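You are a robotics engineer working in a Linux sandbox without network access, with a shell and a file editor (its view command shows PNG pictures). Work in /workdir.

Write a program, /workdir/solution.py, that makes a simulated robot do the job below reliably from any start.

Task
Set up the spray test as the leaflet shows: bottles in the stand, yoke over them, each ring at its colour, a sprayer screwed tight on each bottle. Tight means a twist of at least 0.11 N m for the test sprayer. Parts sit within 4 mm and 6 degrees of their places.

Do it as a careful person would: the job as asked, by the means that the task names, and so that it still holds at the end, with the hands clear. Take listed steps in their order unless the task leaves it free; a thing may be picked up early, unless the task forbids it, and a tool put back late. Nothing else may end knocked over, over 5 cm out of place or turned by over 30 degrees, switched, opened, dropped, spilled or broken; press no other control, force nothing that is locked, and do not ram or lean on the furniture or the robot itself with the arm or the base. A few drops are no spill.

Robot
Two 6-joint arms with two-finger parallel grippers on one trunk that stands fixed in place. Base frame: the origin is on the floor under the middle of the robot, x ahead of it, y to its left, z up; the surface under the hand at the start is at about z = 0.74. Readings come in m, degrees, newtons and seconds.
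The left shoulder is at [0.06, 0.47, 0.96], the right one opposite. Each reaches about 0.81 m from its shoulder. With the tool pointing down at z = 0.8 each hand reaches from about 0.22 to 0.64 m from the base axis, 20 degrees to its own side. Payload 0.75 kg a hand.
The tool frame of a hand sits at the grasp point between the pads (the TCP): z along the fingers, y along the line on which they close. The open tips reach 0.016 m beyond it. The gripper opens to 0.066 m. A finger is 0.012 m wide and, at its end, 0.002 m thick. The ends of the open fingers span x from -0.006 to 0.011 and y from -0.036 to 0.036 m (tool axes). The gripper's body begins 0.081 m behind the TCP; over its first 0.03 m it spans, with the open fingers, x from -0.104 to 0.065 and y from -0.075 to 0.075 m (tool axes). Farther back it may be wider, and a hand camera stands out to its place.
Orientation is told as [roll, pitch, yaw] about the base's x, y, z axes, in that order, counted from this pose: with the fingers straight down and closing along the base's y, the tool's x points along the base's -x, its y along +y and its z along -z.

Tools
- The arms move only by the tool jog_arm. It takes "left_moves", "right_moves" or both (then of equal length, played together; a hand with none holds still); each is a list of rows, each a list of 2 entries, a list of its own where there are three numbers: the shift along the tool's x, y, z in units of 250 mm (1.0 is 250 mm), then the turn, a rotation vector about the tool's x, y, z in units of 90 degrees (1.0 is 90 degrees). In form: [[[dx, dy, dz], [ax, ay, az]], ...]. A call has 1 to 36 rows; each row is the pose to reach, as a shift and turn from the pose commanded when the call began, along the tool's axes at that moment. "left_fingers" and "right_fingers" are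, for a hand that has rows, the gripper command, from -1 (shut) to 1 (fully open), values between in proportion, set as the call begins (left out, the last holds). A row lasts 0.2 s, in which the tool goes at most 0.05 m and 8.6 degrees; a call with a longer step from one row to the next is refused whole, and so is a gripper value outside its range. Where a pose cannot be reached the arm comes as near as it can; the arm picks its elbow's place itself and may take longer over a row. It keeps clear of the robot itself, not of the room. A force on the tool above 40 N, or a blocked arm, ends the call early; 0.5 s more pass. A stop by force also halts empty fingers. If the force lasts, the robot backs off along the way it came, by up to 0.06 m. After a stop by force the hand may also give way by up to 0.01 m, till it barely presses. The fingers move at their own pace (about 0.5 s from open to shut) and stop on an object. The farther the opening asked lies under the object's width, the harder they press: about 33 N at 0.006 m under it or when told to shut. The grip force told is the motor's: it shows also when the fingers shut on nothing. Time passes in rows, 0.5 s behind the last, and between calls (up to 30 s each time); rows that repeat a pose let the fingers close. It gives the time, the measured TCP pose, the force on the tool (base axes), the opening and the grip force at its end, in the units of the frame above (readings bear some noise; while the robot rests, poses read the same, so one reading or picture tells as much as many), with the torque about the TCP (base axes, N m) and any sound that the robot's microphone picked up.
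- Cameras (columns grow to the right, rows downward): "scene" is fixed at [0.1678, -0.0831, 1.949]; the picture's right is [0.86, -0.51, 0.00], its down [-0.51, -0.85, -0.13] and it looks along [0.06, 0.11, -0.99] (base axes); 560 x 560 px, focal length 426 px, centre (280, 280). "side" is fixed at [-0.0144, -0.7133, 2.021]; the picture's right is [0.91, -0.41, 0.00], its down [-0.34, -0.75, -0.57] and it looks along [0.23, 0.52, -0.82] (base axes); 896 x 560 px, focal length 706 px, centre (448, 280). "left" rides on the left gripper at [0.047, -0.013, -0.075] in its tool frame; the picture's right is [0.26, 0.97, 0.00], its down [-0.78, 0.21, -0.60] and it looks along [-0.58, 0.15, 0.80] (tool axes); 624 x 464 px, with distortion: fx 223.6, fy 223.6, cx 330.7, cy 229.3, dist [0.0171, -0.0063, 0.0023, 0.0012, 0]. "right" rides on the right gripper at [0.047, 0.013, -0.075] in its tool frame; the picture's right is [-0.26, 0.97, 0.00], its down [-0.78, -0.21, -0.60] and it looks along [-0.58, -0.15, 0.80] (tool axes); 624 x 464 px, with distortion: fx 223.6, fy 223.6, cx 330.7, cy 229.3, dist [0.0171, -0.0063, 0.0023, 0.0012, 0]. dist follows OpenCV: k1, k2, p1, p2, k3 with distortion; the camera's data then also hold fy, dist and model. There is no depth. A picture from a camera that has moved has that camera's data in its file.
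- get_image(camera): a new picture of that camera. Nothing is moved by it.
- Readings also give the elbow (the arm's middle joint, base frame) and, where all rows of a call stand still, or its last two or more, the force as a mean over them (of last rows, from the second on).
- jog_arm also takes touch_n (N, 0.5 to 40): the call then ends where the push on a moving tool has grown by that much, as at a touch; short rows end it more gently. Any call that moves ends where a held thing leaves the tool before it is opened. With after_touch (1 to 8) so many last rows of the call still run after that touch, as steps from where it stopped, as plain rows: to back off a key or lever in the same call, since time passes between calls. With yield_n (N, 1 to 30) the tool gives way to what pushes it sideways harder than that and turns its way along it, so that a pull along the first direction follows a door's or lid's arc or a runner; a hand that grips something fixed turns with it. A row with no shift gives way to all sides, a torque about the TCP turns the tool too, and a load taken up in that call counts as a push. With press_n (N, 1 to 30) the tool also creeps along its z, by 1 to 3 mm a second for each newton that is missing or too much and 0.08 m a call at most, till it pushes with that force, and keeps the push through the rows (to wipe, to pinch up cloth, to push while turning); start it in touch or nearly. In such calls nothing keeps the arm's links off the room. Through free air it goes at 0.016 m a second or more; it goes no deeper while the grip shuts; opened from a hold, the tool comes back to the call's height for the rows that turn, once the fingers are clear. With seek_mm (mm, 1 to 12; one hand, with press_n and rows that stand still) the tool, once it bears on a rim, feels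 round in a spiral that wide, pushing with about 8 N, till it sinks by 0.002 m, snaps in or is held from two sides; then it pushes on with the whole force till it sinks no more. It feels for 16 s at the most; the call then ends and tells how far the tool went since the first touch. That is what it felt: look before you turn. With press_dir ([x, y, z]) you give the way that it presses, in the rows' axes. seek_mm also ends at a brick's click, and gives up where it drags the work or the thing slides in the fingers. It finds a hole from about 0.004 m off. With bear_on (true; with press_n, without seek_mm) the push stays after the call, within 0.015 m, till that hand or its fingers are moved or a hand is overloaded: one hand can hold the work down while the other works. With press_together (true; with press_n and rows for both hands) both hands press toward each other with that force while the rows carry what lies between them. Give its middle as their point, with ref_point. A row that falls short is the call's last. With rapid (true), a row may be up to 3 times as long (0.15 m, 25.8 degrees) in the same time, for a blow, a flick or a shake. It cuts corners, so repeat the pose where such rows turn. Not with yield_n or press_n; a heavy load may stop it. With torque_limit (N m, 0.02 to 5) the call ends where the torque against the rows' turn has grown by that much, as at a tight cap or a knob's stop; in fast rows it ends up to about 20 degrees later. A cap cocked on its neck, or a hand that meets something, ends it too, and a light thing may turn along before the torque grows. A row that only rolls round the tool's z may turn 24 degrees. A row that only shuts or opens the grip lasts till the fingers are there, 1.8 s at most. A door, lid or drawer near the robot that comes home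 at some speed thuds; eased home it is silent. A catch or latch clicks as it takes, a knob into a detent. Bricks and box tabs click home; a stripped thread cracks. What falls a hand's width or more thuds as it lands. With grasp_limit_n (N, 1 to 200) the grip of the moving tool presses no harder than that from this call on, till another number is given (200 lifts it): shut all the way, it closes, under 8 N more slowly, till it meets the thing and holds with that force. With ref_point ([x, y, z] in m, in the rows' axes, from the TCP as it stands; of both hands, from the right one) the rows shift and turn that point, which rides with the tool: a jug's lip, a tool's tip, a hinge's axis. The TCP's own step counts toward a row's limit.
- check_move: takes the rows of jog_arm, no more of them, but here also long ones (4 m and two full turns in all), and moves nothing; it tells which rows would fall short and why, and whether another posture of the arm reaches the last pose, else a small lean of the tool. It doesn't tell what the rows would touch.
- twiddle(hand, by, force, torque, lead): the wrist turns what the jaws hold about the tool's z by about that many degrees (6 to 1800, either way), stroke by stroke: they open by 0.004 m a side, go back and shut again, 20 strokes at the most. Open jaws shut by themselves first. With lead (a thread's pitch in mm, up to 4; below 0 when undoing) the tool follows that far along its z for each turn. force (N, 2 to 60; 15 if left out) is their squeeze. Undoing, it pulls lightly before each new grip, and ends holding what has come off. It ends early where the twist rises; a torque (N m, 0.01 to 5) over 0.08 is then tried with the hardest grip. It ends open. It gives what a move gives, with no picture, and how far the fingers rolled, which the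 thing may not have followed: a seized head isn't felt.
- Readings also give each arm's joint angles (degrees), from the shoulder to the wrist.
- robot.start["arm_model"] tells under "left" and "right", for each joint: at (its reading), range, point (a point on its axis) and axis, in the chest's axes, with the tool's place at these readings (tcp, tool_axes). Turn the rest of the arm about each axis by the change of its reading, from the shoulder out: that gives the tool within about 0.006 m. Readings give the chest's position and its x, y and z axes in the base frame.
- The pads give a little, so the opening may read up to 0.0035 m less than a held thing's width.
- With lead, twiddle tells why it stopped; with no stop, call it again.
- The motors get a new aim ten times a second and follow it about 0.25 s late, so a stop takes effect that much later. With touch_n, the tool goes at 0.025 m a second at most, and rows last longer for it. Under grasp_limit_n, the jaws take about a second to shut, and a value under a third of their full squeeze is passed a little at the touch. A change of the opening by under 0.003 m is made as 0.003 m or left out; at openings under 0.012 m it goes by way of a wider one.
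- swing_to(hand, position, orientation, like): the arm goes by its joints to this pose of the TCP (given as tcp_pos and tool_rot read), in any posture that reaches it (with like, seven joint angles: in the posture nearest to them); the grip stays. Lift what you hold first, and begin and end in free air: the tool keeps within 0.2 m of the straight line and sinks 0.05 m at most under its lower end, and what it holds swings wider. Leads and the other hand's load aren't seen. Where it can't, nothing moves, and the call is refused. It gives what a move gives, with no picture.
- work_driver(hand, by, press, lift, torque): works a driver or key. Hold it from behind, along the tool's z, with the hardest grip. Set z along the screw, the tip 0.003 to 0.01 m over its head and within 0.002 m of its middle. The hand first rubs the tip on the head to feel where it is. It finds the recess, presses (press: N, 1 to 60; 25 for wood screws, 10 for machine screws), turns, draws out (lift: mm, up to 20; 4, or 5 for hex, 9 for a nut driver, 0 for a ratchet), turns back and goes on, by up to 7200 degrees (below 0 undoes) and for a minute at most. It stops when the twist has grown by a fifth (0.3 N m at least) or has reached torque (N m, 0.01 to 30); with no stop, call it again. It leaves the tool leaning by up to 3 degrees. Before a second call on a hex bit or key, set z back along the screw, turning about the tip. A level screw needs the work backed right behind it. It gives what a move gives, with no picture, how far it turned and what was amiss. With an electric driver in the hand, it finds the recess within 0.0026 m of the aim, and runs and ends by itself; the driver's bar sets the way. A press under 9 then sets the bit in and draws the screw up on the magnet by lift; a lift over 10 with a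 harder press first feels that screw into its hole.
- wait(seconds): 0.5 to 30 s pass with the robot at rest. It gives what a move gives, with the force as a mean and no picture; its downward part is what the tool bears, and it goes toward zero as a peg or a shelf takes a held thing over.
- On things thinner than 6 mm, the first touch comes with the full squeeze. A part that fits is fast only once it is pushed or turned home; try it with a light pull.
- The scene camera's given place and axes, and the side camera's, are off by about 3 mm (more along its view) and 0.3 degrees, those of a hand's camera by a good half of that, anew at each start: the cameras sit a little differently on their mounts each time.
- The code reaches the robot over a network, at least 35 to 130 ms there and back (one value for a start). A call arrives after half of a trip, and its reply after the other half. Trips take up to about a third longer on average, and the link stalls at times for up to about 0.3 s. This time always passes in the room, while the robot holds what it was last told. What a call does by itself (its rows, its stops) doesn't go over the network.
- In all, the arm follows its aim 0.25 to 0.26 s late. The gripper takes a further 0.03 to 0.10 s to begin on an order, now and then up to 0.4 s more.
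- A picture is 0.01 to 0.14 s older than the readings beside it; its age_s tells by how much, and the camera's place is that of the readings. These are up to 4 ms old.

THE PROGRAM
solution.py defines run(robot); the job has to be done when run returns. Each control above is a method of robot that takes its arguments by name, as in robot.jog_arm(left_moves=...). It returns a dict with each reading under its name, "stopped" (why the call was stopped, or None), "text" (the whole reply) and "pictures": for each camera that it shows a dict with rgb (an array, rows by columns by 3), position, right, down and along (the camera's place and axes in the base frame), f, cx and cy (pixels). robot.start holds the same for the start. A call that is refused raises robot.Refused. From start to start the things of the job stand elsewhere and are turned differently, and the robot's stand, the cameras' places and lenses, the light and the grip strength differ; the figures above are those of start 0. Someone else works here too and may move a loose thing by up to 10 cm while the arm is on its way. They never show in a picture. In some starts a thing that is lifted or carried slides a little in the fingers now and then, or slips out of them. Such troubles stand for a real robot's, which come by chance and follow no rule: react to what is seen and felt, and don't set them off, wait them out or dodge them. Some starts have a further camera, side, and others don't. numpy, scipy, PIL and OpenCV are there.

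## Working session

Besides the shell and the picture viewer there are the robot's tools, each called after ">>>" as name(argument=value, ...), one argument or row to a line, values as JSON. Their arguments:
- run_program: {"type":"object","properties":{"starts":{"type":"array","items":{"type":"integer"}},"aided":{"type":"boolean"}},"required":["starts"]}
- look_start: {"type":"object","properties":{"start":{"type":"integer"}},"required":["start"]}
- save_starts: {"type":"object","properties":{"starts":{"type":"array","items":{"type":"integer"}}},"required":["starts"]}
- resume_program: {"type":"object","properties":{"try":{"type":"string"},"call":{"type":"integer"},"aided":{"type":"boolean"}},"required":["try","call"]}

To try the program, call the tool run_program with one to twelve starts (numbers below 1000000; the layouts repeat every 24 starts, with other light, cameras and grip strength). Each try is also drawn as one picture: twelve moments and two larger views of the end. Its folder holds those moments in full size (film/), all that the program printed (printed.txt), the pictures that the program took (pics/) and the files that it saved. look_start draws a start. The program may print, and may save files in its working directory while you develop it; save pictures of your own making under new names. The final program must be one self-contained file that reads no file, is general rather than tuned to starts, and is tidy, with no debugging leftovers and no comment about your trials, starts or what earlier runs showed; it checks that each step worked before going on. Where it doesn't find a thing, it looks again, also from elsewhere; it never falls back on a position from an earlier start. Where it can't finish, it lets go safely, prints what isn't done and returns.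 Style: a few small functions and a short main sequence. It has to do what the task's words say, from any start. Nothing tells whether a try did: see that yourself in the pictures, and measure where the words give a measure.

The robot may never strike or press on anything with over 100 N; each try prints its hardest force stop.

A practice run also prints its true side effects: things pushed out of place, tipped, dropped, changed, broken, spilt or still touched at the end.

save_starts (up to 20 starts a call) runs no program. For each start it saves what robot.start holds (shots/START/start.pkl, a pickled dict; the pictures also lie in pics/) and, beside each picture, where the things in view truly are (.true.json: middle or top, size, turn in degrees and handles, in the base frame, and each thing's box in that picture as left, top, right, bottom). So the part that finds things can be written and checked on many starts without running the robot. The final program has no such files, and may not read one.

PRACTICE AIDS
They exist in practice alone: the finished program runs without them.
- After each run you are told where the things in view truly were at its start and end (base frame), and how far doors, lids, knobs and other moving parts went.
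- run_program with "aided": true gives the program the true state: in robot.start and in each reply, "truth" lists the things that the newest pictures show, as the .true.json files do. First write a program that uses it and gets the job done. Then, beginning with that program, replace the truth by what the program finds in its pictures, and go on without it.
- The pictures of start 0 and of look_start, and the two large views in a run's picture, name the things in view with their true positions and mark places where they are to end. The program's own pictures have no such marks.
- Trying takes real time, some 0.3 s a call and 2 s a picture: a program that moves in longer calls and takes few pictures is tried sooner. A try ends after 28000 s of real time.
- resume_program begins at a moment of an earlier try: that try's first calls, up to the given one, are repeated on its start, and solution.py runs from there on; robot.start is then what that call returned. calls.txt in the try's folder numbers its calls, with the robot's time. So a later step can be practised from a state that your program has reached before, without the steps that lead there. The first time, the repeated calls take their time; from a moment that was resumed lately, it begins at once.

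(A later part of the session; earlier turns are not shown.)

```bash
        miss = misses(arm.errors)
        weights = 1 / np.sqrt(1 + (miss ** 2).sum(1, keepdims=True) / scale ** 2)
        J = np.array([((misses(arm.errors + step * 1e-3) - miss) * weights).ravel() * 1e3 for step in np.diag(ARM_DOUBT)])
        arm.errors = arm.errors - ARM_DOUBT * np.linalg.solve(J @ J.T + np.eye(18), J @ (miss * weights).ravel() + arm.errors / ARM_DOUBT)
    for view in views:
        view.pose = arm.camera(view.q)
        view.screens[1:] = view.screens[1:]
    note(arm.side, 'shares', shares, 'misses', norm(misses(arm.errors), axis=1))
    return np.sum((shares > 0.45) & (norm(misses(arm.errors), axis=1) < 5))


def calibrate(cell, arm):
    """Looks at the stand from many postures and learns where the hand truly is."""
    views = []
    for count in (9, 5, 5):
        q, _ = viewpoints(cell, arm, carry(cell.stand.pose, [0, 0, 0.034]), 0.22, 0.36, n=5000)
        stops = [view.q for view in views] or [q[0]]
        while len(stops) < len(views) + count:
            stops.append(q[travel(q[:, None], np.array(stops)).min(1).argmax()])
        views += tour(cell, arm, stops[len(views):])
        cell.tints[arm.side] = np.median([view.table for view in views], 0)
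        for view in views:
            view.table = cell.tints[arm.side]
        adjust(cell, arm, views, True)
        if adjust(cell, arm, views, False) >= 7:
            return
    raise Setback(f'the {arm.side} camera does not find the stand')
EOF
cat > dev/rec.py <<'EOF'
import sys,pickle,time,os; sys.path[:0]=['/workdir/src','/workdir/dev']
import numpy as np, builtins
np.set_printoptions(precision=2,suppress=True,linewidth=190)
builtins.note=lambda *a:print(*a,flush=True)
class Rec:
    """records all calls (pictures kept on disk) """
    def __init__(s,robot): s.r=robot; s.start=robot.start; s.Refused=robot.Refused; s.f=open('calls.pkl','wb'); s.n=0; s.last=robot.start; s.put('start',{},robot.start)
    def put(s,name,kw,r): pickle.dump((name,kw,dict(r)),s.f); s.f.flush()
    def __getattr__(s,name):
        def call(**kw):
            r=getattr(s.r,name)(**kw); s.n+=1; s.put(name,kw,r); s.last=r; return r
        return call
def calls(path):
    with open(path+'/calls.pkl','rb') as f:
        while True:
            try: yield pickle.load(f)
            except EOFError: return
EOF
python - <<'EOF'
import sys,time; sys.path[:0]=['/workdir/dev']
from rec import *
t=time.time()
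from e_cell import *
print(time.time()-t)
from truth import things
for s in range(24):
    st=pickle.load(open(f'/workdir/shots/{s}/start.pkl','rb'))
    class R: start=st; get_image=lambda self,camera:st
    c=Cell(R()); c.overview=lambda:[c.picture(n) for n in c.fixed]
    if s%2: c.fixed.pop('side',None)
    t=time.time()
    try: find_fixtures(c)
    except Setback as e: print(s,e); continue
    l=[(t['centre'][:2],t['yaw']+90) for t in things(s) if t['name']=='leaflet']
    print(s,'%.1fs'%(time.time()-t),c.stand.pose[:3,3]*1000,'%.1f'%deg(heading(c.stand.pose)),len(c.fixtures),c.leaflet.pose[:2,3]*1000,'%.1f'%deg(heading(c.leaflet.pose)),l,c.tints['scene'],c.arms[1].mount[:3,3]*1000)
EOF
```

```text
0.4622511863708496
0 0.5s [395.86  42.46 740.01] -0.5 3 [654.08  27.73] 2.3 [([0.653, 0.016], 3.0)] [0.05 0.17 5.16] [ 47.37  12.44 -75.62]
1 0.2s [387.47 -11.32 739.99] -0.3 3 [696.04 -18.81] 2.3 [([0.698, -0.025], 3.0)] [0.06 0.18 5.05] [ 47.13  12.43 -75.79]
2 0.4s [342.04  29.73 740.03] 1.0 3 [665.81   9.36] -7.2 [([0.664, 0.01], -7.0)] [0.06 0.15 5.21] [ 47.39  12.08 -75.49]
3 0.2s [402.67 -11.77 740.  ] -13.6 3 [701.74  43.58] -3.6 [([0.696, 0.05], -3.0)] [0.11 0.18 5.32] [ 47.1   12.21 -75.39]
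4 0.3s [440.47  80.36 740.1 ] 0.4 3 [759.37 150.33] -8.1 [([0.758, 0.152], -8.0)] [0.07 0.22 4.87] [ 47.25  12.14 -75.69]
5 0.2s [ 494.27 -116.65  739.99] 0.1 3 [ 820.78 -103.95] 18.5 [] [0.13 0.21 5.2 ] [ 47.51  12.46 -75.49]
6 0.3s [389.24 -21.8  740.03] -0.4 3 [712.28 -41.  ] -7.0 [] [0.08 0.17 5.22] [ 47.22  12.34 -75.82]
7 0.2s [438.81  33.27 740.  ] -0.2 3 [716.35  32.49] -0.1 [] [0.13 0.22 5.13] [ 46.84  12.37 -75.73]
8 0.3s [389.42 -20.91 739.87] 0.0 3 [701.93   8.22] 11.3 [] [0.16 0.26 5.18] [ 47.33  12.51 -75.7 ]
9 0.2s [390.55  26.77 740.  ] -0.1 3 [670.1  124.75] 4.8 [] [0.15 0.23 5.16] [ 46.9   12.21 -75.75]
10 0.3s [389.36  80.83 740.  ] -0.1 3 [669.92  79.92] -0.3 [([0.669, 0.08], 0.0)] [0.09 0.19 5.11] [ 47.12  12.33 -75.61]
11 0.2s [385.94 129.35 740.  ] -0.1 3 [611.09  72.09] -8.0 [([0.616, 0.074], -8.0)] [0.11 0.23 5.21] [ 47.31  12.85 -75.63]
12 0.3s [391.07 -15.68 739.8 ] 0.0 3 [669.96 -15.06] 0.1 [([0.669, -0.02], 0.0)] [0.08 0.21 5.32] [ 47.27  12.53 -75.48]
13 0.2s [383.26  40.32 740.  ] 5.0 3 [718.18  29.42] -9.3 [([0.716, 0.032], -10.0)] [0.07 0.14 5.25] [ 47.35  12.5  -75.93]
14 0.3s [343.15  30.89 739.95] 0.1 3 [659.27  61.52] 2.5 [([0.654, 0.061], 2.0)] [0.08 0.2  5.06] [ 46.8   12.69 -75.8 ]
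15 0.2s [390.66  82.4  740.01] -0.1 3 [671.1   82.12] -0.0 [([0.669, 0.08], 0.0)] [0.06 0.13 5.34] [ 47.42  12.71 -75.14]
16 0.3s [439.58 -68.66 740.14] 0.3 2 [761.02 -67.54] 0.9 [([0.719, -0.07], 0.0)] [0.11 0.19 5.22] [ 47.25  12.4  -75.63]
17 0.2s [444.8  124.23 739.99] 0.1 3 [710.04 183.26] 6.0 [] [0.04 0.18 5.27] [ 47.02  12.1  -75.85]
18 the stand is not to be seen
19 0.2s [396.08  34.98 739.98] 0.1 3 [674.65  34.75] 0.0 [([0.669, 0.03], 0.0)] [0.16 0.24 5.06] [ 46.97  12.42 -75.68]
20 0.3s [494.47 -21.95 740.01] 0.0 2 [933.24 107.68] -7.5 [] [0.09 0.19 5.08] [ 47.28  12.41 -75.67]
21 0.2s [342.7  132.61 740.01] -0.2 3 [622.09 131.44] -0.2 [([0.619, 0.13], 0.0)] [0.06 0.17 5.19] [ 47.36  12.94 -75.48]
22 0.3s [488.28  83.23 740.07] -0.1 3 [795.22  71.57] -5.2 [] [0.09 0.19 5.09] [ 47.77  12.51 -75.28]
23 0.2s [439.8  -55.91 740.  ] 0.2 3 [827.45  19.39] -7.8 [] [0.05 0.16 5.1 ] [ 46.97  12.38 -75.63]
```

```bash
cd /workdir; ls; wc -l src/* dev/*.py
```

```text
dev
pics
runs
shots
solution.py
src
start0
tmp
      0 src/__pycache__
    131 src/a_core.py
    122 src/b_shapes.py
    251 src/c_vision.py
    226 src/d_arm.py
    166 src/e_cell.py
     88 dev/arm1.py
     36 dev/bot0.py
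     12 dev/cal9.py
     44 dev/colstat.py
     29 dev/errm.py
     45 dev/errm2.py
     63 dev/exp1.py
     47 dev/geo.py
     42 dev/kin.py
     19 dev/meas.py
      9 dev/mont.py
    133 dev/old_core.py
     75 dev/plan1.py
     17 dev/rec.py
     13 dev/sf_leaf.py
     38 dev/sf_parts.py
     20 dev/sf_spr.py
     18 dev/sf_stand.py
     83 dev/sfm.py
     35 dev/shapefit.py
      7 dev/truth.py
     29 dev/viz.py
   1798 totalwc: src/__pycache__: Is a directory
```

```bash
cd /workdir; cat src/a_core.py src/b_shapes.py
```

```text
import itertools

import cv2
import numpy as np
from scipy.sparse.csgraph import dijkstra
from scipy.spatial import cKDTree
from scipy.spatial.transform import Rotation

cv2.setNumThreads(1)
rad, deg, norm, inv = np.radians, np.degrees, np.linalg.norm, np.linalg.inv
X, Y, Z = np.eye(3)
TABLE = 0.74
rng = np.random.default_rng(1)


class Setback(Exception):
    """A step did not go as planned; the parts have to be looked at anew."""


# ---------------------------------------------------------------- poses (4 x 4 matrices, or stacks of them)

def pose(p=(0, 0, 0), R=np.eye(3)):
    M = np.zeros(np.broadcast_shapes(np.shape(p)[:-1], np.shape(R)[:-2]) + (4, 4))
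    M[..., :3, :3], M[..., :3, 3], M[..., 3, 3] = R, p, 1
    return M


def shift(x=0.0, y=0.0, z=0.0):
    return pose(np.stack(np.broadcast_arrays(x, y, z), -1))


def turn(axis, angle):
    """Pose that turns by angle (rad) about the axis 0, 1 or 2."""
    M = pose(np.zeros(np.shape(angle) + (3,)))
    i, j = (axis + 1) % 3, (axis + 2) % 3
    M[..., i, i] = M[..., j, j] = np.cos(angle)
    M[..., j, i] = np.sin(angle)
    M[..., i, j] = -M[..., j, i]
    return M


def gap(A, B):
    """Shift and rotation vector, in the room's axes, that take pose A to pose B."""
    R = B[..., :3, :3] @ A[..., :3, :3].swapaxes(-1, -2)
    return np.concatenate([B[..., :3, 3] - A[..., :3, 3], Rotation.from_matrix(R).as_rotvec()], -1)


def nudge(M, v):
    """The pose M shifted and turned about its own origin, in the room's axes."""
    return pose(M[..., :3, 3] + v[..., :3], Rotation.from_rotvec(v[..., 3:]).as_matrix() @ M[..., :3, :3])


def carry(M, points):
    offset = M[..., None, :3, 3] if M.ndim > 2 else M[:3, 3]
    return np.asarray(points) @ M[..., :3, :3].swapaxes(-1, -2) + offset


def unit(v):
    return v / (norm(v, axis=-1, keepdims=True) + 1e-12)


def wrap(angle, period=2 * np.pi):
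    return (angle + period / 2) % period - period / 2


def heading(M):
    return np.arctan2(M[..., 1, 0], M[..., 0, 0])


def lean(M):
    return np.arccos(np.clip(M[..., 2, 2], -1, 1))


def grid(*axes):
    """Every combination of the given values, as one flat array for each axis."""
    return [a.ravel() for a in np.meshgrid(*axes, indexing='ij')]


DOWN = turn(1, np.pi)


def hand_pose(p, yaw=0.0, tilt=0.0):
    """Tool pose at p: fingers down, then tipped by tilt toward the direction yaw."""
    return pose(p) @ turn(2, yaw) @ turn(1, -tilt) @ DOWN


# ---------------------------------------------------------------- kinematics of the right arm; the left is its mirror image

SHOULDER = np.array([0.06, -0.47, 0.96])
UPPER_ARM, CROOK, FOREARM, HAND = 0.30585, rad(11.227), 0.3, 0.1997
LIMITS = rad([[-95, 120], [-85, 66], [28, 168], [-165, 165], [12, 119], [-168, 168]])
AXES = (2, 1, 1, 0, 1, 0)
LINKS = (pose(SHOULDER), pose(), turn(1, CROOK) @ shift(z=UPPER_ARM) @ turn(1, -CROOK - np.pi / 2), shift(FOREARM), pose(), pose())
FLANGE = shift(HAND) @ turn(1, np.pi / 2)
CAMERA = pose((0.0472, 0.0124, -0.0757), Rotation.from_matrix(
    [[-0.2560, -0.7753, -0.5774], [0.9667, -0.2053, -0.1529], [0, -0.5973, 0.8020]]).as_matrix())


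def chain(q):
    """The six joint frames and the tool frame."""
    M, frames = pose(), []
    for link, axis, angle in zip(LINKS, AXES, np.moveaxis(q, -1, 0)):
        M = M @ link @ turn(axis, angle)
        frames.append(M)
    return np.array(frames + [M @ FLANGE])


def posture(M):
    """Joint angles for a tool pose, with the elbow up and the wrist bent forward; NaN where out of reach."""
    R = M[..., :3, :3] @ FLANGE[:3, :3].T
    x, y, z = np.moveaxis(M[..., :3, 3] - R[..., 0] * HAND - SHOULDER, -1, 0)
    cosine = (x * x + y * y + z * z - UPPER_ARM ** 2 - FOREARM ** 2) / (2 * UPPER_ARM * FOREARM)
    bend, waist = np.arccos(np.where(np.abs(cosine) < 1, cosine, np.nan)), np.arctan2(y, x)
    upper = np.arctan2(np.hypot(x, y), z) - np.arctan2(FOREARM * np.sin(bend), UPPER_ARM + FOREARM * np.cos(bend))
    W = (turn(1, np.pi / 2 - upper - bend) @ turn(2, -waist))[..., :3, :3] @ R
    return np.stack([waist, upper - CROOK, bend + CROOK, np.arctan2(W[..., 1, 0], -W[..., 2, 0]),
                     np.arccos(np.clip(W[..., 0, 0], -1, 1)), np.arctan2(W[..., 0, 1], W[..., 0, 2])], -1)


def friction_band(q):
    """Middle and half width of the band in which sag and friction leave each joint, counted from its command."""
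    frames = chain(q)
    upper, fore = np.sin(q[1] + CROOK), np.cos(q[1] + q[2] - np.pi / 2)
    along = frames[6, :3, 2]
    out = along @ frames[0, :3, 0]
    roll, pitch = (np.cross(along, -Z) @ frames[k, :3, AXES[k]] for k in (3, 4))
    rising = np.array([-0.22, -0.28 + 0.42 * upper + 0.21 * fore + 0.15 * out, -0.97 + 0.9 * fore,
                       -0.16 + 0.75 * roll, -0.21 + 0.3 * pitch, -0.33])
    falling = np.array([0.18, 1.55 + 1.74 * upper + 0.1 * fore + 0.12 * out, 0.23 + 0.63 * fore,
                        0.13 + 0.75 * roll, 0.21 + 0.3 * pitch, 0.2])
    return rad(rising + falling) / 2, rad(falling - rising) / 2
from a_core import *


# ---------------------------------------------------------------- shapes (written in mm)

def outline(a, b, r, z=0.0, n=6):
    """Rectangle of half sides a and b with corners of radius r at height z; a circle where a = b = r."""
    t = (np.arange(4 * n) + 0.5) * np.pi / 2 / n
    corners = np.c_[np.cos(t), np.sin(t)]
    return np.c_[np.sign(corners) * [a - r, b - r] + corners * r * 2 / (1 + np.cos(t[0])), z + 0 * t]


def lathe(*profile, at=(0, 0), n=6):
    return np.array([outline(r, r, r, z, n) for r, z in profile]) + [*at, 0]


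def box(a, b, low, high, at=(0, 0)):
    return np.array([outline(a, b, 0, z, 1) for z in (low, high)]) + [*at, 0]


def bar(*sections):
    """Solid through rectangles, each given by (x, z) of two opposite sides and its half width."""
    return np.array([[(x0, -w, z0), (x0, w, z0), (x1, w, z1), (x1, -w, z1)] for x0, z0, x1, z1, w in sections], float)


def skin(rings):
    """Outward-facing triangles of the solid that runs through these outlines."""
    a, b = rings[:-1], np.roll(rings, -1, 1)[:-1]
    c, d = np.roll(rings, -1, 1)[1:], rings[1:]
    faces = [np.stack(f, -2).reshape(-1, 3, 3) for f in ((a, b, c), (a, c, d))]
    if not np.allclose(rings[0], rings[-1]):
        faces += [np.stack(np.broadcast_arrays(r[0], r[1:-1], r[2:]), 1) for r in (rings[0][::-1], rings[-1])]
    faces = np.concatenate(faces)
    return faces if np.linalg.det(faces).sum() > 0 else faces[:, ::-1]


def normals(faces):
    return np.cross(faces[:, 1] - faces[:, 0], faces[:, 2] - faces[:, 0])


def spread_along(a, b, step):
    n = max(1, round(norm(b - a) / step))
    return a + (b - a) * ((np.arange(n) + 0.5) / n)[:, None]


def sprinkle(faces, step):
    """Evenly spread points on triangles."""
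    area = norm(normals(faces), axis=1) / 2
    n = int(6 * area.sum() / step ** 2) + 8
    k = rng.choice(len(faces), n, p=area / area.sum())
    points = np.einsum('nk,nkd->nd', rng.dirichlet([1, 1, 1], n), faces[k])
    return points[np.unique(np.floor(points / step + 0.5) @ [1, 1e3, 1e6], return_index=True)[1]]


class Shape:
    """Coloured solids, with lines and coloured spots drawn on their upper faces; a spot of no colour is a hole."""

    def __init__(self, solids, lines=(), spots=(), step=0.004):
        self.solids = [skin(rings / 1000) for rings, _ in solids]
        self.faces = np.concatenate(self.solids)
        rows = [row for faces in self.solids for row in self.folds(faces, 0.7 * step)]
        for line, drawn in [*((line, True) for line in lines), *spots]:
            for a, b in zip(line / 1000, np.roll(line / 1000, -1, 0)):
                wall = Z if drawn else np.cross(Z, unit(b - a))
                rows += [(p, unit(b - a), Z, wall, X * bool(drawn)) for p in spread_along(a, b, 0.7 * step)]
        self.edges = rng.permutation(np.array(rows))
        patches = [sprinkle(faces, step) for faces in self.solids]
        self.points = np.concatenate(patches)
        self.colours = np.repeat([colour for _, colour in solids], [len(patch) for patch in patches]).astype('U8')
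        for rim, colour in spots:
            inside = np.all(np.cross(np.roll(rim, -1, 0) - rim, self.points[:, None] * 1000 - rim)[..., 2] > 0, 1)
            self.colours[inside] = colour or 'hole'
        self.points, self.colours = (a[self.colours != 'hole'] for a in (self.points, self.colours))
        self.middle = (self.faces.min((0, 1)) + self.faces.max((0, 1))) / 2
        self.radius = norm(self.faces - self.middle, axis=2).max()
        self.palette = sorted(set(self.colours) - {''})
        groups = [rng.permutation(self.points[self.colours == colour]) for colour in self.palette]
        sizes = np.sqrt([len(group) for group in groups])
        groups = [group[:int(130 * size / sizes.sum())] for group, size in zip(groups, sizes)] or [np.zeros((0, 3))]
        self.probes = np.concatenate(groups), np.repeat(np.arange(len(groups)), [len(group) for group in groups])

    @staticmethod
    def folds(faces, step):
        """Points on the edges: place, direction, both faces' normals, and X where the edge is sharp."""
        sides = {}
        for face, normal in zip(faces.round(7), unit(normals(faces))):
            for a, b in zip(face, np.roll(face, 1, 0)):
                sides.setdefault(frozenset((tuple(a), tuple(b))), []).append(normal)
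        for ends, pair in sides.items():
            if len(ends) == len(pair) == 2 and pair[0] @ pair[1] < 0.997:
                a, b = np.array(sorted(ends))
                for p in spread_along(a, b, step):
                    yield p, unit(b - a), *pair, X * (pair[0] @ pair[1] < 0.6)


LANES = {'blue': (54, 54), 'red': (54, -54), 'green': (-54, 54), 'yellow': (-54, -54)}

STAND = Shape([(box(86, 112, 8, 34), 'grey'), (box(86, 132, 0, 8), 'dark')]
              + [(lathe((9, 34), (9, 93.3), (r, 93.3), (r, 106), at=(0, y), n=3), '') for r, y in ((3.7, 100), (5.6, -100))],
              [outline(23, 23, 0, 32, 1) + [x, y, 0] for x, y in LANES.values()])
RACK = Shape([(box(22, 115, 106, 112), ''), (box(26, 135, 0, 8), 'dark')] + [(box(22, 3, 8, 106, (0, y)), '') for y in (112, -112)])
LEAFLET = Shape([(bar((-95.5, 0, -93, 0, 210), (54, 265, 56, 264, 210)), 'pale'), (box(95, 210, 0, 1), '')], step=0.008)
BOTTLE = Shape([(np.array([*(outline(a, a, r, z) for a, r, z in ((20.8, 7, 0), (22, 7, 3), (22, 7, 70), (19.9, 9, 76))),
                           *lathe((13.35, 81.5), (13.25, 110), (12.35, 111.5), (12.35, 114))]), 'pale')], [outline(10.3, 10.3, 10.3, 114)])
YOKE = Shape([(box(81.8, 111.7, 0, 6), 'dark'), (lathe((6, 6), (6, 18), (10, 18), (10, 38), (8.3, 40), n=4), '')],
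             spots=[(outline(r, r, r, 6) + [0, y, 0], '') for r, y in ((5.2, 100), (6.9, -100))]
             + [(outline(15.2, 15.2, 15.2, 6) + [x, y, 0], '') for x, y in LANES.values()]
             + [(outline(9.8, 9.8, 9.8, 6) + [x, np.sign(y) * 92.3, 0], colour) for colour, (x, y) in LANES.items()])
RINGS = {colour: Shape([(lathe((18.5, 0), (18.5, 10), (14.75, 10), (14.75, 0), (18.5, 0)), colour)], step=0.003) for colour in LANES}
SPRAYER = Shape([(bar(*((x, low, x, high, w) for x, low, high, w in (
    (-30.6, 43.7, 44.3, 10.4), (-27.2, 34.7, 60.4, 12), (-23.8, 25.4, 62, 12.7), (-18.4, 25.2, 64.6, 13.6), (-6, 24.4, 62, 13.8),
    (9.8, 25.6, 58.6, 13.5), (21, 31.3, 56.2, 11.7), (29, 34, 54.7, 10.3)))), 'white'),
    (lathe((15.7, 0), (15.7, 15.8), (9.2, 15.8), (9.2, 24.5)), 'white'),
    (lathe((2, -95), (2, 0), n=2), 'white'),
    (np.array([outline(9.1, 9.1, 4.1, x, 2) for x in (31, 44)])[..., ::-1] + [0, 0, 43.8], 'purple'),
    (bar((19.7, 29, 25.4, 31, 7.3), (23.9, 17, 29, 19, 7.3), (29.8, 8, 33.3, 11, 7.3), (35.5, 2.3, 40.6, 3.7, 7.3)), 'purple')], step=0.003)
FINGER = Shape([(np.array([[(x0, y0, z), (x1, y0, z), (x1, y1, z), (x0, y1, z)] for z, x0, x1, y0, y1 in (
    (16, -5, 10, -1, 4), (0, -9, 12, 0, 10), (-25, -19, 19, 2, 23), (-58, -31, 31, 4, 31), (-77, -32, 32, 4, 31))], float), '')], step=0.03)
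PALM = Shape([(box(33, 78, -112, -79, (-2, 0)), ''), (box(34, 32, -215, -112), ''), (box(44, 24, -145, -98, (-75, 0)), ''),
              (box(22, 28, -135, -92, (52, 0)), '')], step=0.03)
LIMB = Shape([(box(45, 55, -30, 330), '')], step=0.05)
PLATFORM = Shape([(box(210, 606, 767, 830, (-33, 0)), '')], step=0.1)
```

```bash
cd /workdir; cat src/c_vision.py
```

```text
from b_shapes import *


# ---------------------------------------------------------------- pictures

# Bounds on log(red / green), log(green / blue) and log brightness, each counted from the table top's.
COLOURS = {'purple': ((-0.12, -3, -3), (0.12, -0.42, 1)), 'blue': ((-2, -3, -3), (-0.13, -0.36, 1)),
           'green': ((-3, -0.05, -3), (-0.22, 2, 1)), 'red': ((0.18, -0.4, -3), (3, 0.2, 1)),
           'yellow': ((-0.15, 0.2, -3), (0.22, 3, 1)), 'pale': ((-0.11, -0.18, -0.7), (-0.015, -0.05, 1)),
           'white': ((-0.13, -0.36, -0.7), (-0.03, -0.14, 1)), 'grey': ((-0.17, -0.32, -0.5), (-0.06, -0.15, 0.15)),
           'dark': ((-0.17, -0.32, -3), (-0.03, -0.1, -0.42))}
DULL = ('pale', 'white', 'grey', 'dark')


class Thing:
    def __init__(self, name, shape, place=None):
        self.name, self.shape, self.pose = name, shape, place

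    def points(self):
        return carry(self.pose, self.shape.points)

    def middle(self):
        return carry(self.pose, self.shape.middle)


def cast(faces, points):
    """For points in a camera's frame, the share of the way to each at which the first face is met."""
    faces = faces[np.linalg.det(faces) < -1e-16]
    if not len(faces):
        return np.full(len(points), np.inf)
    a, b, c = (points.astype(np.float32) @ rows.T for rows in inv(faces).transpose(2, 0, 1).astype(np.float32))
    return 1 / np.where(np.minimum(np.minimum(a, b), c) >= 0, a + b + c, 0).max(1).clip(1e-9)


def camera_pose(picture):
    axes = np.transpose([picture[k] for k in ('right', 'down', 'along')])
    return pose(picture['position'], Rotation.from_matrix(axes).as_matrix())


class View:
    """A picture, the place it was taken from, and the parts of the robot that stand in it."""

    def __init__(self, picture, place, screens, table=None):
        self.pose, self.screens = place, screens
        self.f, self.centre = picture['f'], np.array([picture['cx'], picture['cy']]) - 0.5
        self.rgb = picture['rgb']
        self.size = np.array(self.rgb.shape[1::-1])
        if picture.get('dist') is not None:
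            K = np.array([[self.f, 0, self.centre[0]], [0, self.f, self.centre[1]], [0, 0, 1]])
            maps = cv2.initUndistortRectifyMap(K, np.array(picture['dist']), None, K, self.size, cv2.CV_32FC2)
            self.rgb = cv2.remap(self.rgb, *maps, cv2.INTER_CUBIC, borderMode=cv2.BORDER_REPLICATE)
        soft = cv2.GaussianBlur(self.rgb.astype(np.float32), (0, 0), 0.65)
        lab = cv2.cvtColor(soft / 255, cv2.COLOR_RGB2Lab) * np.float32([1, 1.5, 1.5])
        gx, gy = (cv2.Scharr(lab, -1, *d, scale=1 / 32) for d in ((1, 0), (0, 1)))
        self.tensor = np.dstack([(gx * gx).sum(2), (gx * gy).sum(2), (gy * gy).sum(2)])
        r, g, b = np.log(soft[::2, ::2] + 6).transpose(2, 0, 1)
        self.tint = np.dstack([r - g, g - b, (r + g + b) / 3])
        self.table = self.table_tint() if table is None else table
        self.depths = {}

    def table_tint(self):
        x, y = grid(np.arange(0.25, 0.7, 0.01), np.arange(-0.5, 0.5, 0.01))
        pixels = self.pixels(self.local(np.c_[x, y, TABLE + 0 * x]))
        tint = self.tint[tuple((pixels[self.inside(pixels)] / 2).astype(int).T[::-1])]
        warm = (tint[:, 1] > np.percentile(tint[:, 1], 90) - 0.06) & (tint[:, 2] > np.percentile(tint[:, 2], 90) - 0.5)
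        return np.median(tint[warm], 0)

    def local(self, points):
        return carry(inv(self.pose), points)

    def pixels(self, local):
        return local[..., :2] * (self.f / np.maximum(local[..., 2:], 1e-4)) + self.centre

    def rays(self, pixels):
        return np.c_[(pixels - self.centre) / self.f, np.ones(len(pixels))]

    def inside(self, pixels, border=5):
        return np.all((pixels > border) & (pixels < self.size - 1 - border), -1)

    def hidden(self, points, things, slack=0.003):
        """Which points lie behind one of these things or a part of the robot."""
        local = self.local(points)
        distance = norm(local, axis=1)
        hidden = np.zeros(len(points), bool)
        for thing in [*self.screens, *things]:
            M = inv(self.pose) @ thing.pose
            middle, radius = carry(M, thing.shape.middle), thing.shape.radius
            near = ~hidden & (norm(np.cross(local, middle), axis=1) < radius * distance) & (norm(middle) - radius < distance)
            if near.any():
                hidden[near] = cast(carry(M, thing.shape.faces), local[near]) < 1 - slack / distance[near]
        return hidden

    def depth(self, thing):
        """Window of the half-size picture that a thing takes up, and its depth there."""
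        M = inv(self.pose) @ thing.pose
        if id(thing) not in self.depths or np.abs(self.depths[id(thing)][0] - M).max() > 1e-3:
            depth = np.full(self.tint.shape[:2], np.inf, np.float32)
            for faces in (carry(M, faces) for faces in thing.shape.solids):
                pixels = self.pixels(faces.reshape(-1, 3)) / 2
                (u0, v0), (u1, v1) = np.clip([pixels.min(0), pixels.max(0) + 2], 0, depth.shape[::-1]).astype(int)
                if faces[..., 2].max() > 0 and u1 > u0 and v1 > v0:
                    v, u = grid(np.arange(v0, v1), np.arange(u0, u1))
                    depth[v, u] = np.minimum(depth[v, u], cast(faces, self.rays(np.c_[u, v] * 2.0)))
            u, v, w, h = cv2.boundingRect((depth < 10).astype(np.uint8))
            self.depths[id(thing)] = M, np.s_[v:v + h, u:u + w], depth[v:v + h, u:u + w].copy()
        return self.depths[id(thing)][1:]

    def evidence(self, colours, known):
        """Maps of how far each pixel speaks for each colour, leaving aside what the known things explain, and of their depth."""
        maps = []
        for colour in colours:
            low, high = np.array(COLOURS[colour]) + self.table
            margin = np.minimum(self.tint - low, high - self.tint) / ([0.02, 0.03, 0.15] if colour in DULL else [0.05, 0.1, 0.2])
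            maps.append(margin.min(2).clip(-0.6, 1).astype(np.float32))
        nearest = np.full(self.tint.shape[:2], np.inf, np.float32)
        for thing in [*self.screens, *known]:
            window, depth = self.depth(thing)
            nearest[window] = np.minimum(nearest[window], depth)
            for colour, values in zip(colours, maps):
                if colour in DULL or colour in thing.shape.palette or thing.shape is LEAFLET:
                    values[window][depth < 10] = values[window][depth < 10].clip(None, 0.2)
        return np.array(maps), nearest

    def edges(self, thing, others, most=350):
        """Points and directions of the thing's edges that can be seen from here, in its own frame."""
        p, along, first, second, sharp = thing.shape.edges.transpose(1, 0, 2)
        sight = carry(inv(thing.pose), self.pose[:3, 3]) - p
        first, second = (first * sight).sum(1) > 0, (second * sight).sum(1) > 0
        k = np.flatnonzero((first != second) | (first & (sharp[:, 0] > 0)))[:3 * most]
        k = k[self.inside(self.pixels(self.local(carry(thing.pose, p[k])))) & (np.abs((unit(sight[k]) * along[k]).sum(1)) < 0.97)]
        k = k[~self.hidden(carry(thing.pose, p[k]), [thing, *others])][:most]
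        return p[k], along[k]

    def across(self, place, points, along):
        """Pixels of edge points, the direction across each edge, and how a shift in the room moves it that way."""
        local = self.local(carry(place, points))
        pixels = self.pixels(local)
        d = unit(self.pixels(self.local(carry(place, points + 1e-4 * along))) - pixels)
        n = np.c_[-d[:, 1], d[:, 0]]
        z = local[:, 2:].clip(1e-3)
        return pixels, n, (np.c_[n, -(n * local[:, :2] / z).sum(1)] * self.f / z) @ self.pose[:3, :3].T

    def match(self, pixels, n, reach):
        """How far along n the likeliest edge of the picture lies from each pixel, and how clear it is (0 to 1)."""
        s = np.arange(-np.ceil(2.5 * reach + 1), np.ceil(2.5 * reach + 1) + 0.1, 0.5)
        samples = (pixels[:, None] + s[:, None] * n[:, None]).astype(np.float32)
        xx, xy, yy = cv2.remap(self.tensor, samples, None, cv2.INTER_CUBIC).transpose(2, 0, 1)
        square = (xx * n[:, :1] ** 2 + 2 * xy * n[:, :1] * n[:, 1:] + yy * n[:, 1:] ** 2).clip(0)
        g = np.sqrt(square)
        clear = (g - np.sqrt((xx + yy - square).clip(0)) - 0.3).clip(0)
        clear = (clear / (clear + 1.5))[:, 1:-1] * (g[:, 1:-1] >= np.maximum(g[:, :-2], g[:, 2:]))
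        i, k = np.arange(len(n)), (clear * np.exp(-0.5 * (s[1:-1] / reach) ** 2)).argmax(1)
        a, b, c = g[i, k], g[i, k + 1], g[i, k + 2]
        return s[k + 1] + 0.25 * (a - c) / np.minimum(a - 2 * b + c, -1e-6) * (clear[i, k] > 0), clear[i, k]

    def pull(self, place, edges, reach):
        """How a thing's pose would have to change to fit the picture: Jacobian, misses and weights."""
        pixels, n, lever = self.across(place, *edges)
        return np.c_[lever, np.cross(edges[0] @ place[:3, :3].T, lever)], *self.match(pixels, n, reach)


# ---------------------------------------------------------------- fitting shapes to pictures

def spread(mm, degrees):
    """Uncertainty of a pose: mm along and degrees about three axes, each one number or three."""
    return np.r_[np.broadcast_to(mm, 3) / 1000, rad(np.broadcast_to(degrees, 3))]


FREE = spread(30, 30)
STANDING = spread((30, 30, 0.3), (0.2, 0.2, 30))


class Fit:
    """Moves a thing till its edges lie on those in the views, keeping within doubt of where it was."""

    def __init__(self, thing, views, others, doubt=FREE, axes=np.eye(3), reaches=(4, 3, 2, 1.5, 1, 1)):
        start, root = thing.pose, np.kron(np.eye(2), axes) / doubt
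        prior = root @ root.T
        self.share, self.count, self.information = 0.0, 0, np.zeros((6, 6))
        for k, reach in enumerate(reaches):
            if k % 2 == 0:
                seen = [(view, edges) for view in views for edges in [view.edges(thing, others)] if len(edges[0]) > 8]
            if not seen:
                return
            J, miss, clear = (np.concatenate(a) for a in zip(*(view.pull(thing.pose, edges, reach) for view, edges in seen)))
            step, offset = np.zeros(6), gap(start, thing.pose)
            for _ in range(4):
                weighted = J.T * clear / 4 / (1 + ((miss - J @ step) / reach) ** 2) ** 2
                step = np.linalg.solve(weighted @ J + prior, weighted @ miss - prior @ offset)
            thing.pose = nudge(thing.pose, step)
        self.share, self.count = np.mean((clear > 0.2) & (np.abs(miss - J @ step) < 0.9)), len(miss)
        self.information = weighted @ J


class Search:
    """Finds a shape in several views by its colours."""

    def __init__(self, shape, views, known):
        self.shape, self.views, self.known = shape, views, known
        self.maps = [view.evidence(shape.palette, known) for view in views]

    def votes(self, points, colours):
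        """Sum over the views of what speaks for these colours at these points, and the number of views that see each."""
        total, count = np.zeros((2, *points.shape[:-1]), np.float32)
        for view, (maps, nearest) in zip(self.views, self.maps):
            M = np.float32(np.array([[view.f / 2, 0, view.centre[0] / 2 + 0.5], [0, view.f / 2, view.centre[1] / 2 + 0.5], [0, 0, 1]])
                           @ inv(view.pose)[:3])
            u, v, z = (M[:, :3] @ np.float32(points).reshape(-1, 3).T + M[:, 3:]).reshape(3, *total.shape)
            z = np.maximum(z, 1e-3)
            u, v, (h, w) = u / z, v / z, nearest.shape
            seen = (u > 0) & (u < w) & (v > 0) & (v < h)
            index = (v.astype(np.int32) * w + u.astype(np.int32)) * seen
            seen &= z < nearest.take(index) + 0.004
            total += maps.take(index + colours * (h * w)) * seen
            count += seen
        return total, count

    def score(self, poses):
        points, colours = self.shape.probes
        batches = np.array_split(poses, len(poses) // 2000 + 1)
        return np.concatenate([self.votes(carry(M, points), colours)[0].mean(1) for M in batches])

    def agreement(self, place):
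        """Mean evidence for the shape at this place (-0.6 to 1), and from how many views it is seen on average."""
        total, count = self.votes(carry(place, self.shape.probes[0]), self.shape.probes[1])
        return total.sum() / max(count.sum(), 1), count.mean()

    def climb(self, poses, doubt, keep=5):
        """The best few of these poses, each improved by ever smaller random steps."""
        points, best = self.shape.probes[0], []
        ranked = poses[np.argsort(-self.score(poses))[:300]]
        while len(ranked) and len(best) < keep:
            best.append(ranked[0] @ pose(self.shape.middle))
            ranked = ranked[norm(carry(ranked, points) - carry(ranked[0], points), axis=2).mean(1) > 0.4 * self.shape.radius]
        best = np.array(best)
        for size in np.geomspace(1, 0.12, 9):
            steps = rng.normal(0, size, (len(best), 70, 6)) * doubt
            steps[:, 0] = 0
            tries = nudge(np.repeat(best, 70, 0), steps.reshape(-1, 6))
            scores = self.score(tries @ pose(-self.shape.middle)).reshape(-1, 70)
            best = tries[scores.argmax(1) + 70 * np.arange(len(best))]
        return best @ pose(-self.shape.middle)

    def best(self, poses, steps, doubt, keep=5):
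        """The pose that fits best by colours and edges, as a thing, with the share of its edges that are found."""
        found = []
        for place in self.climb(poses, steps, keep):
            thing = Thing('', self.shape, place)
            share = Fit(thing, self.views, self.known, doubt, reaches=(5, 4, 3, 2, 1.5, 1)).share
            found.append((share + 0.5 * self.agreement(thing.pose)[0], thing, share))
        return max(found, key=lambda row: row[0])[1:]
```

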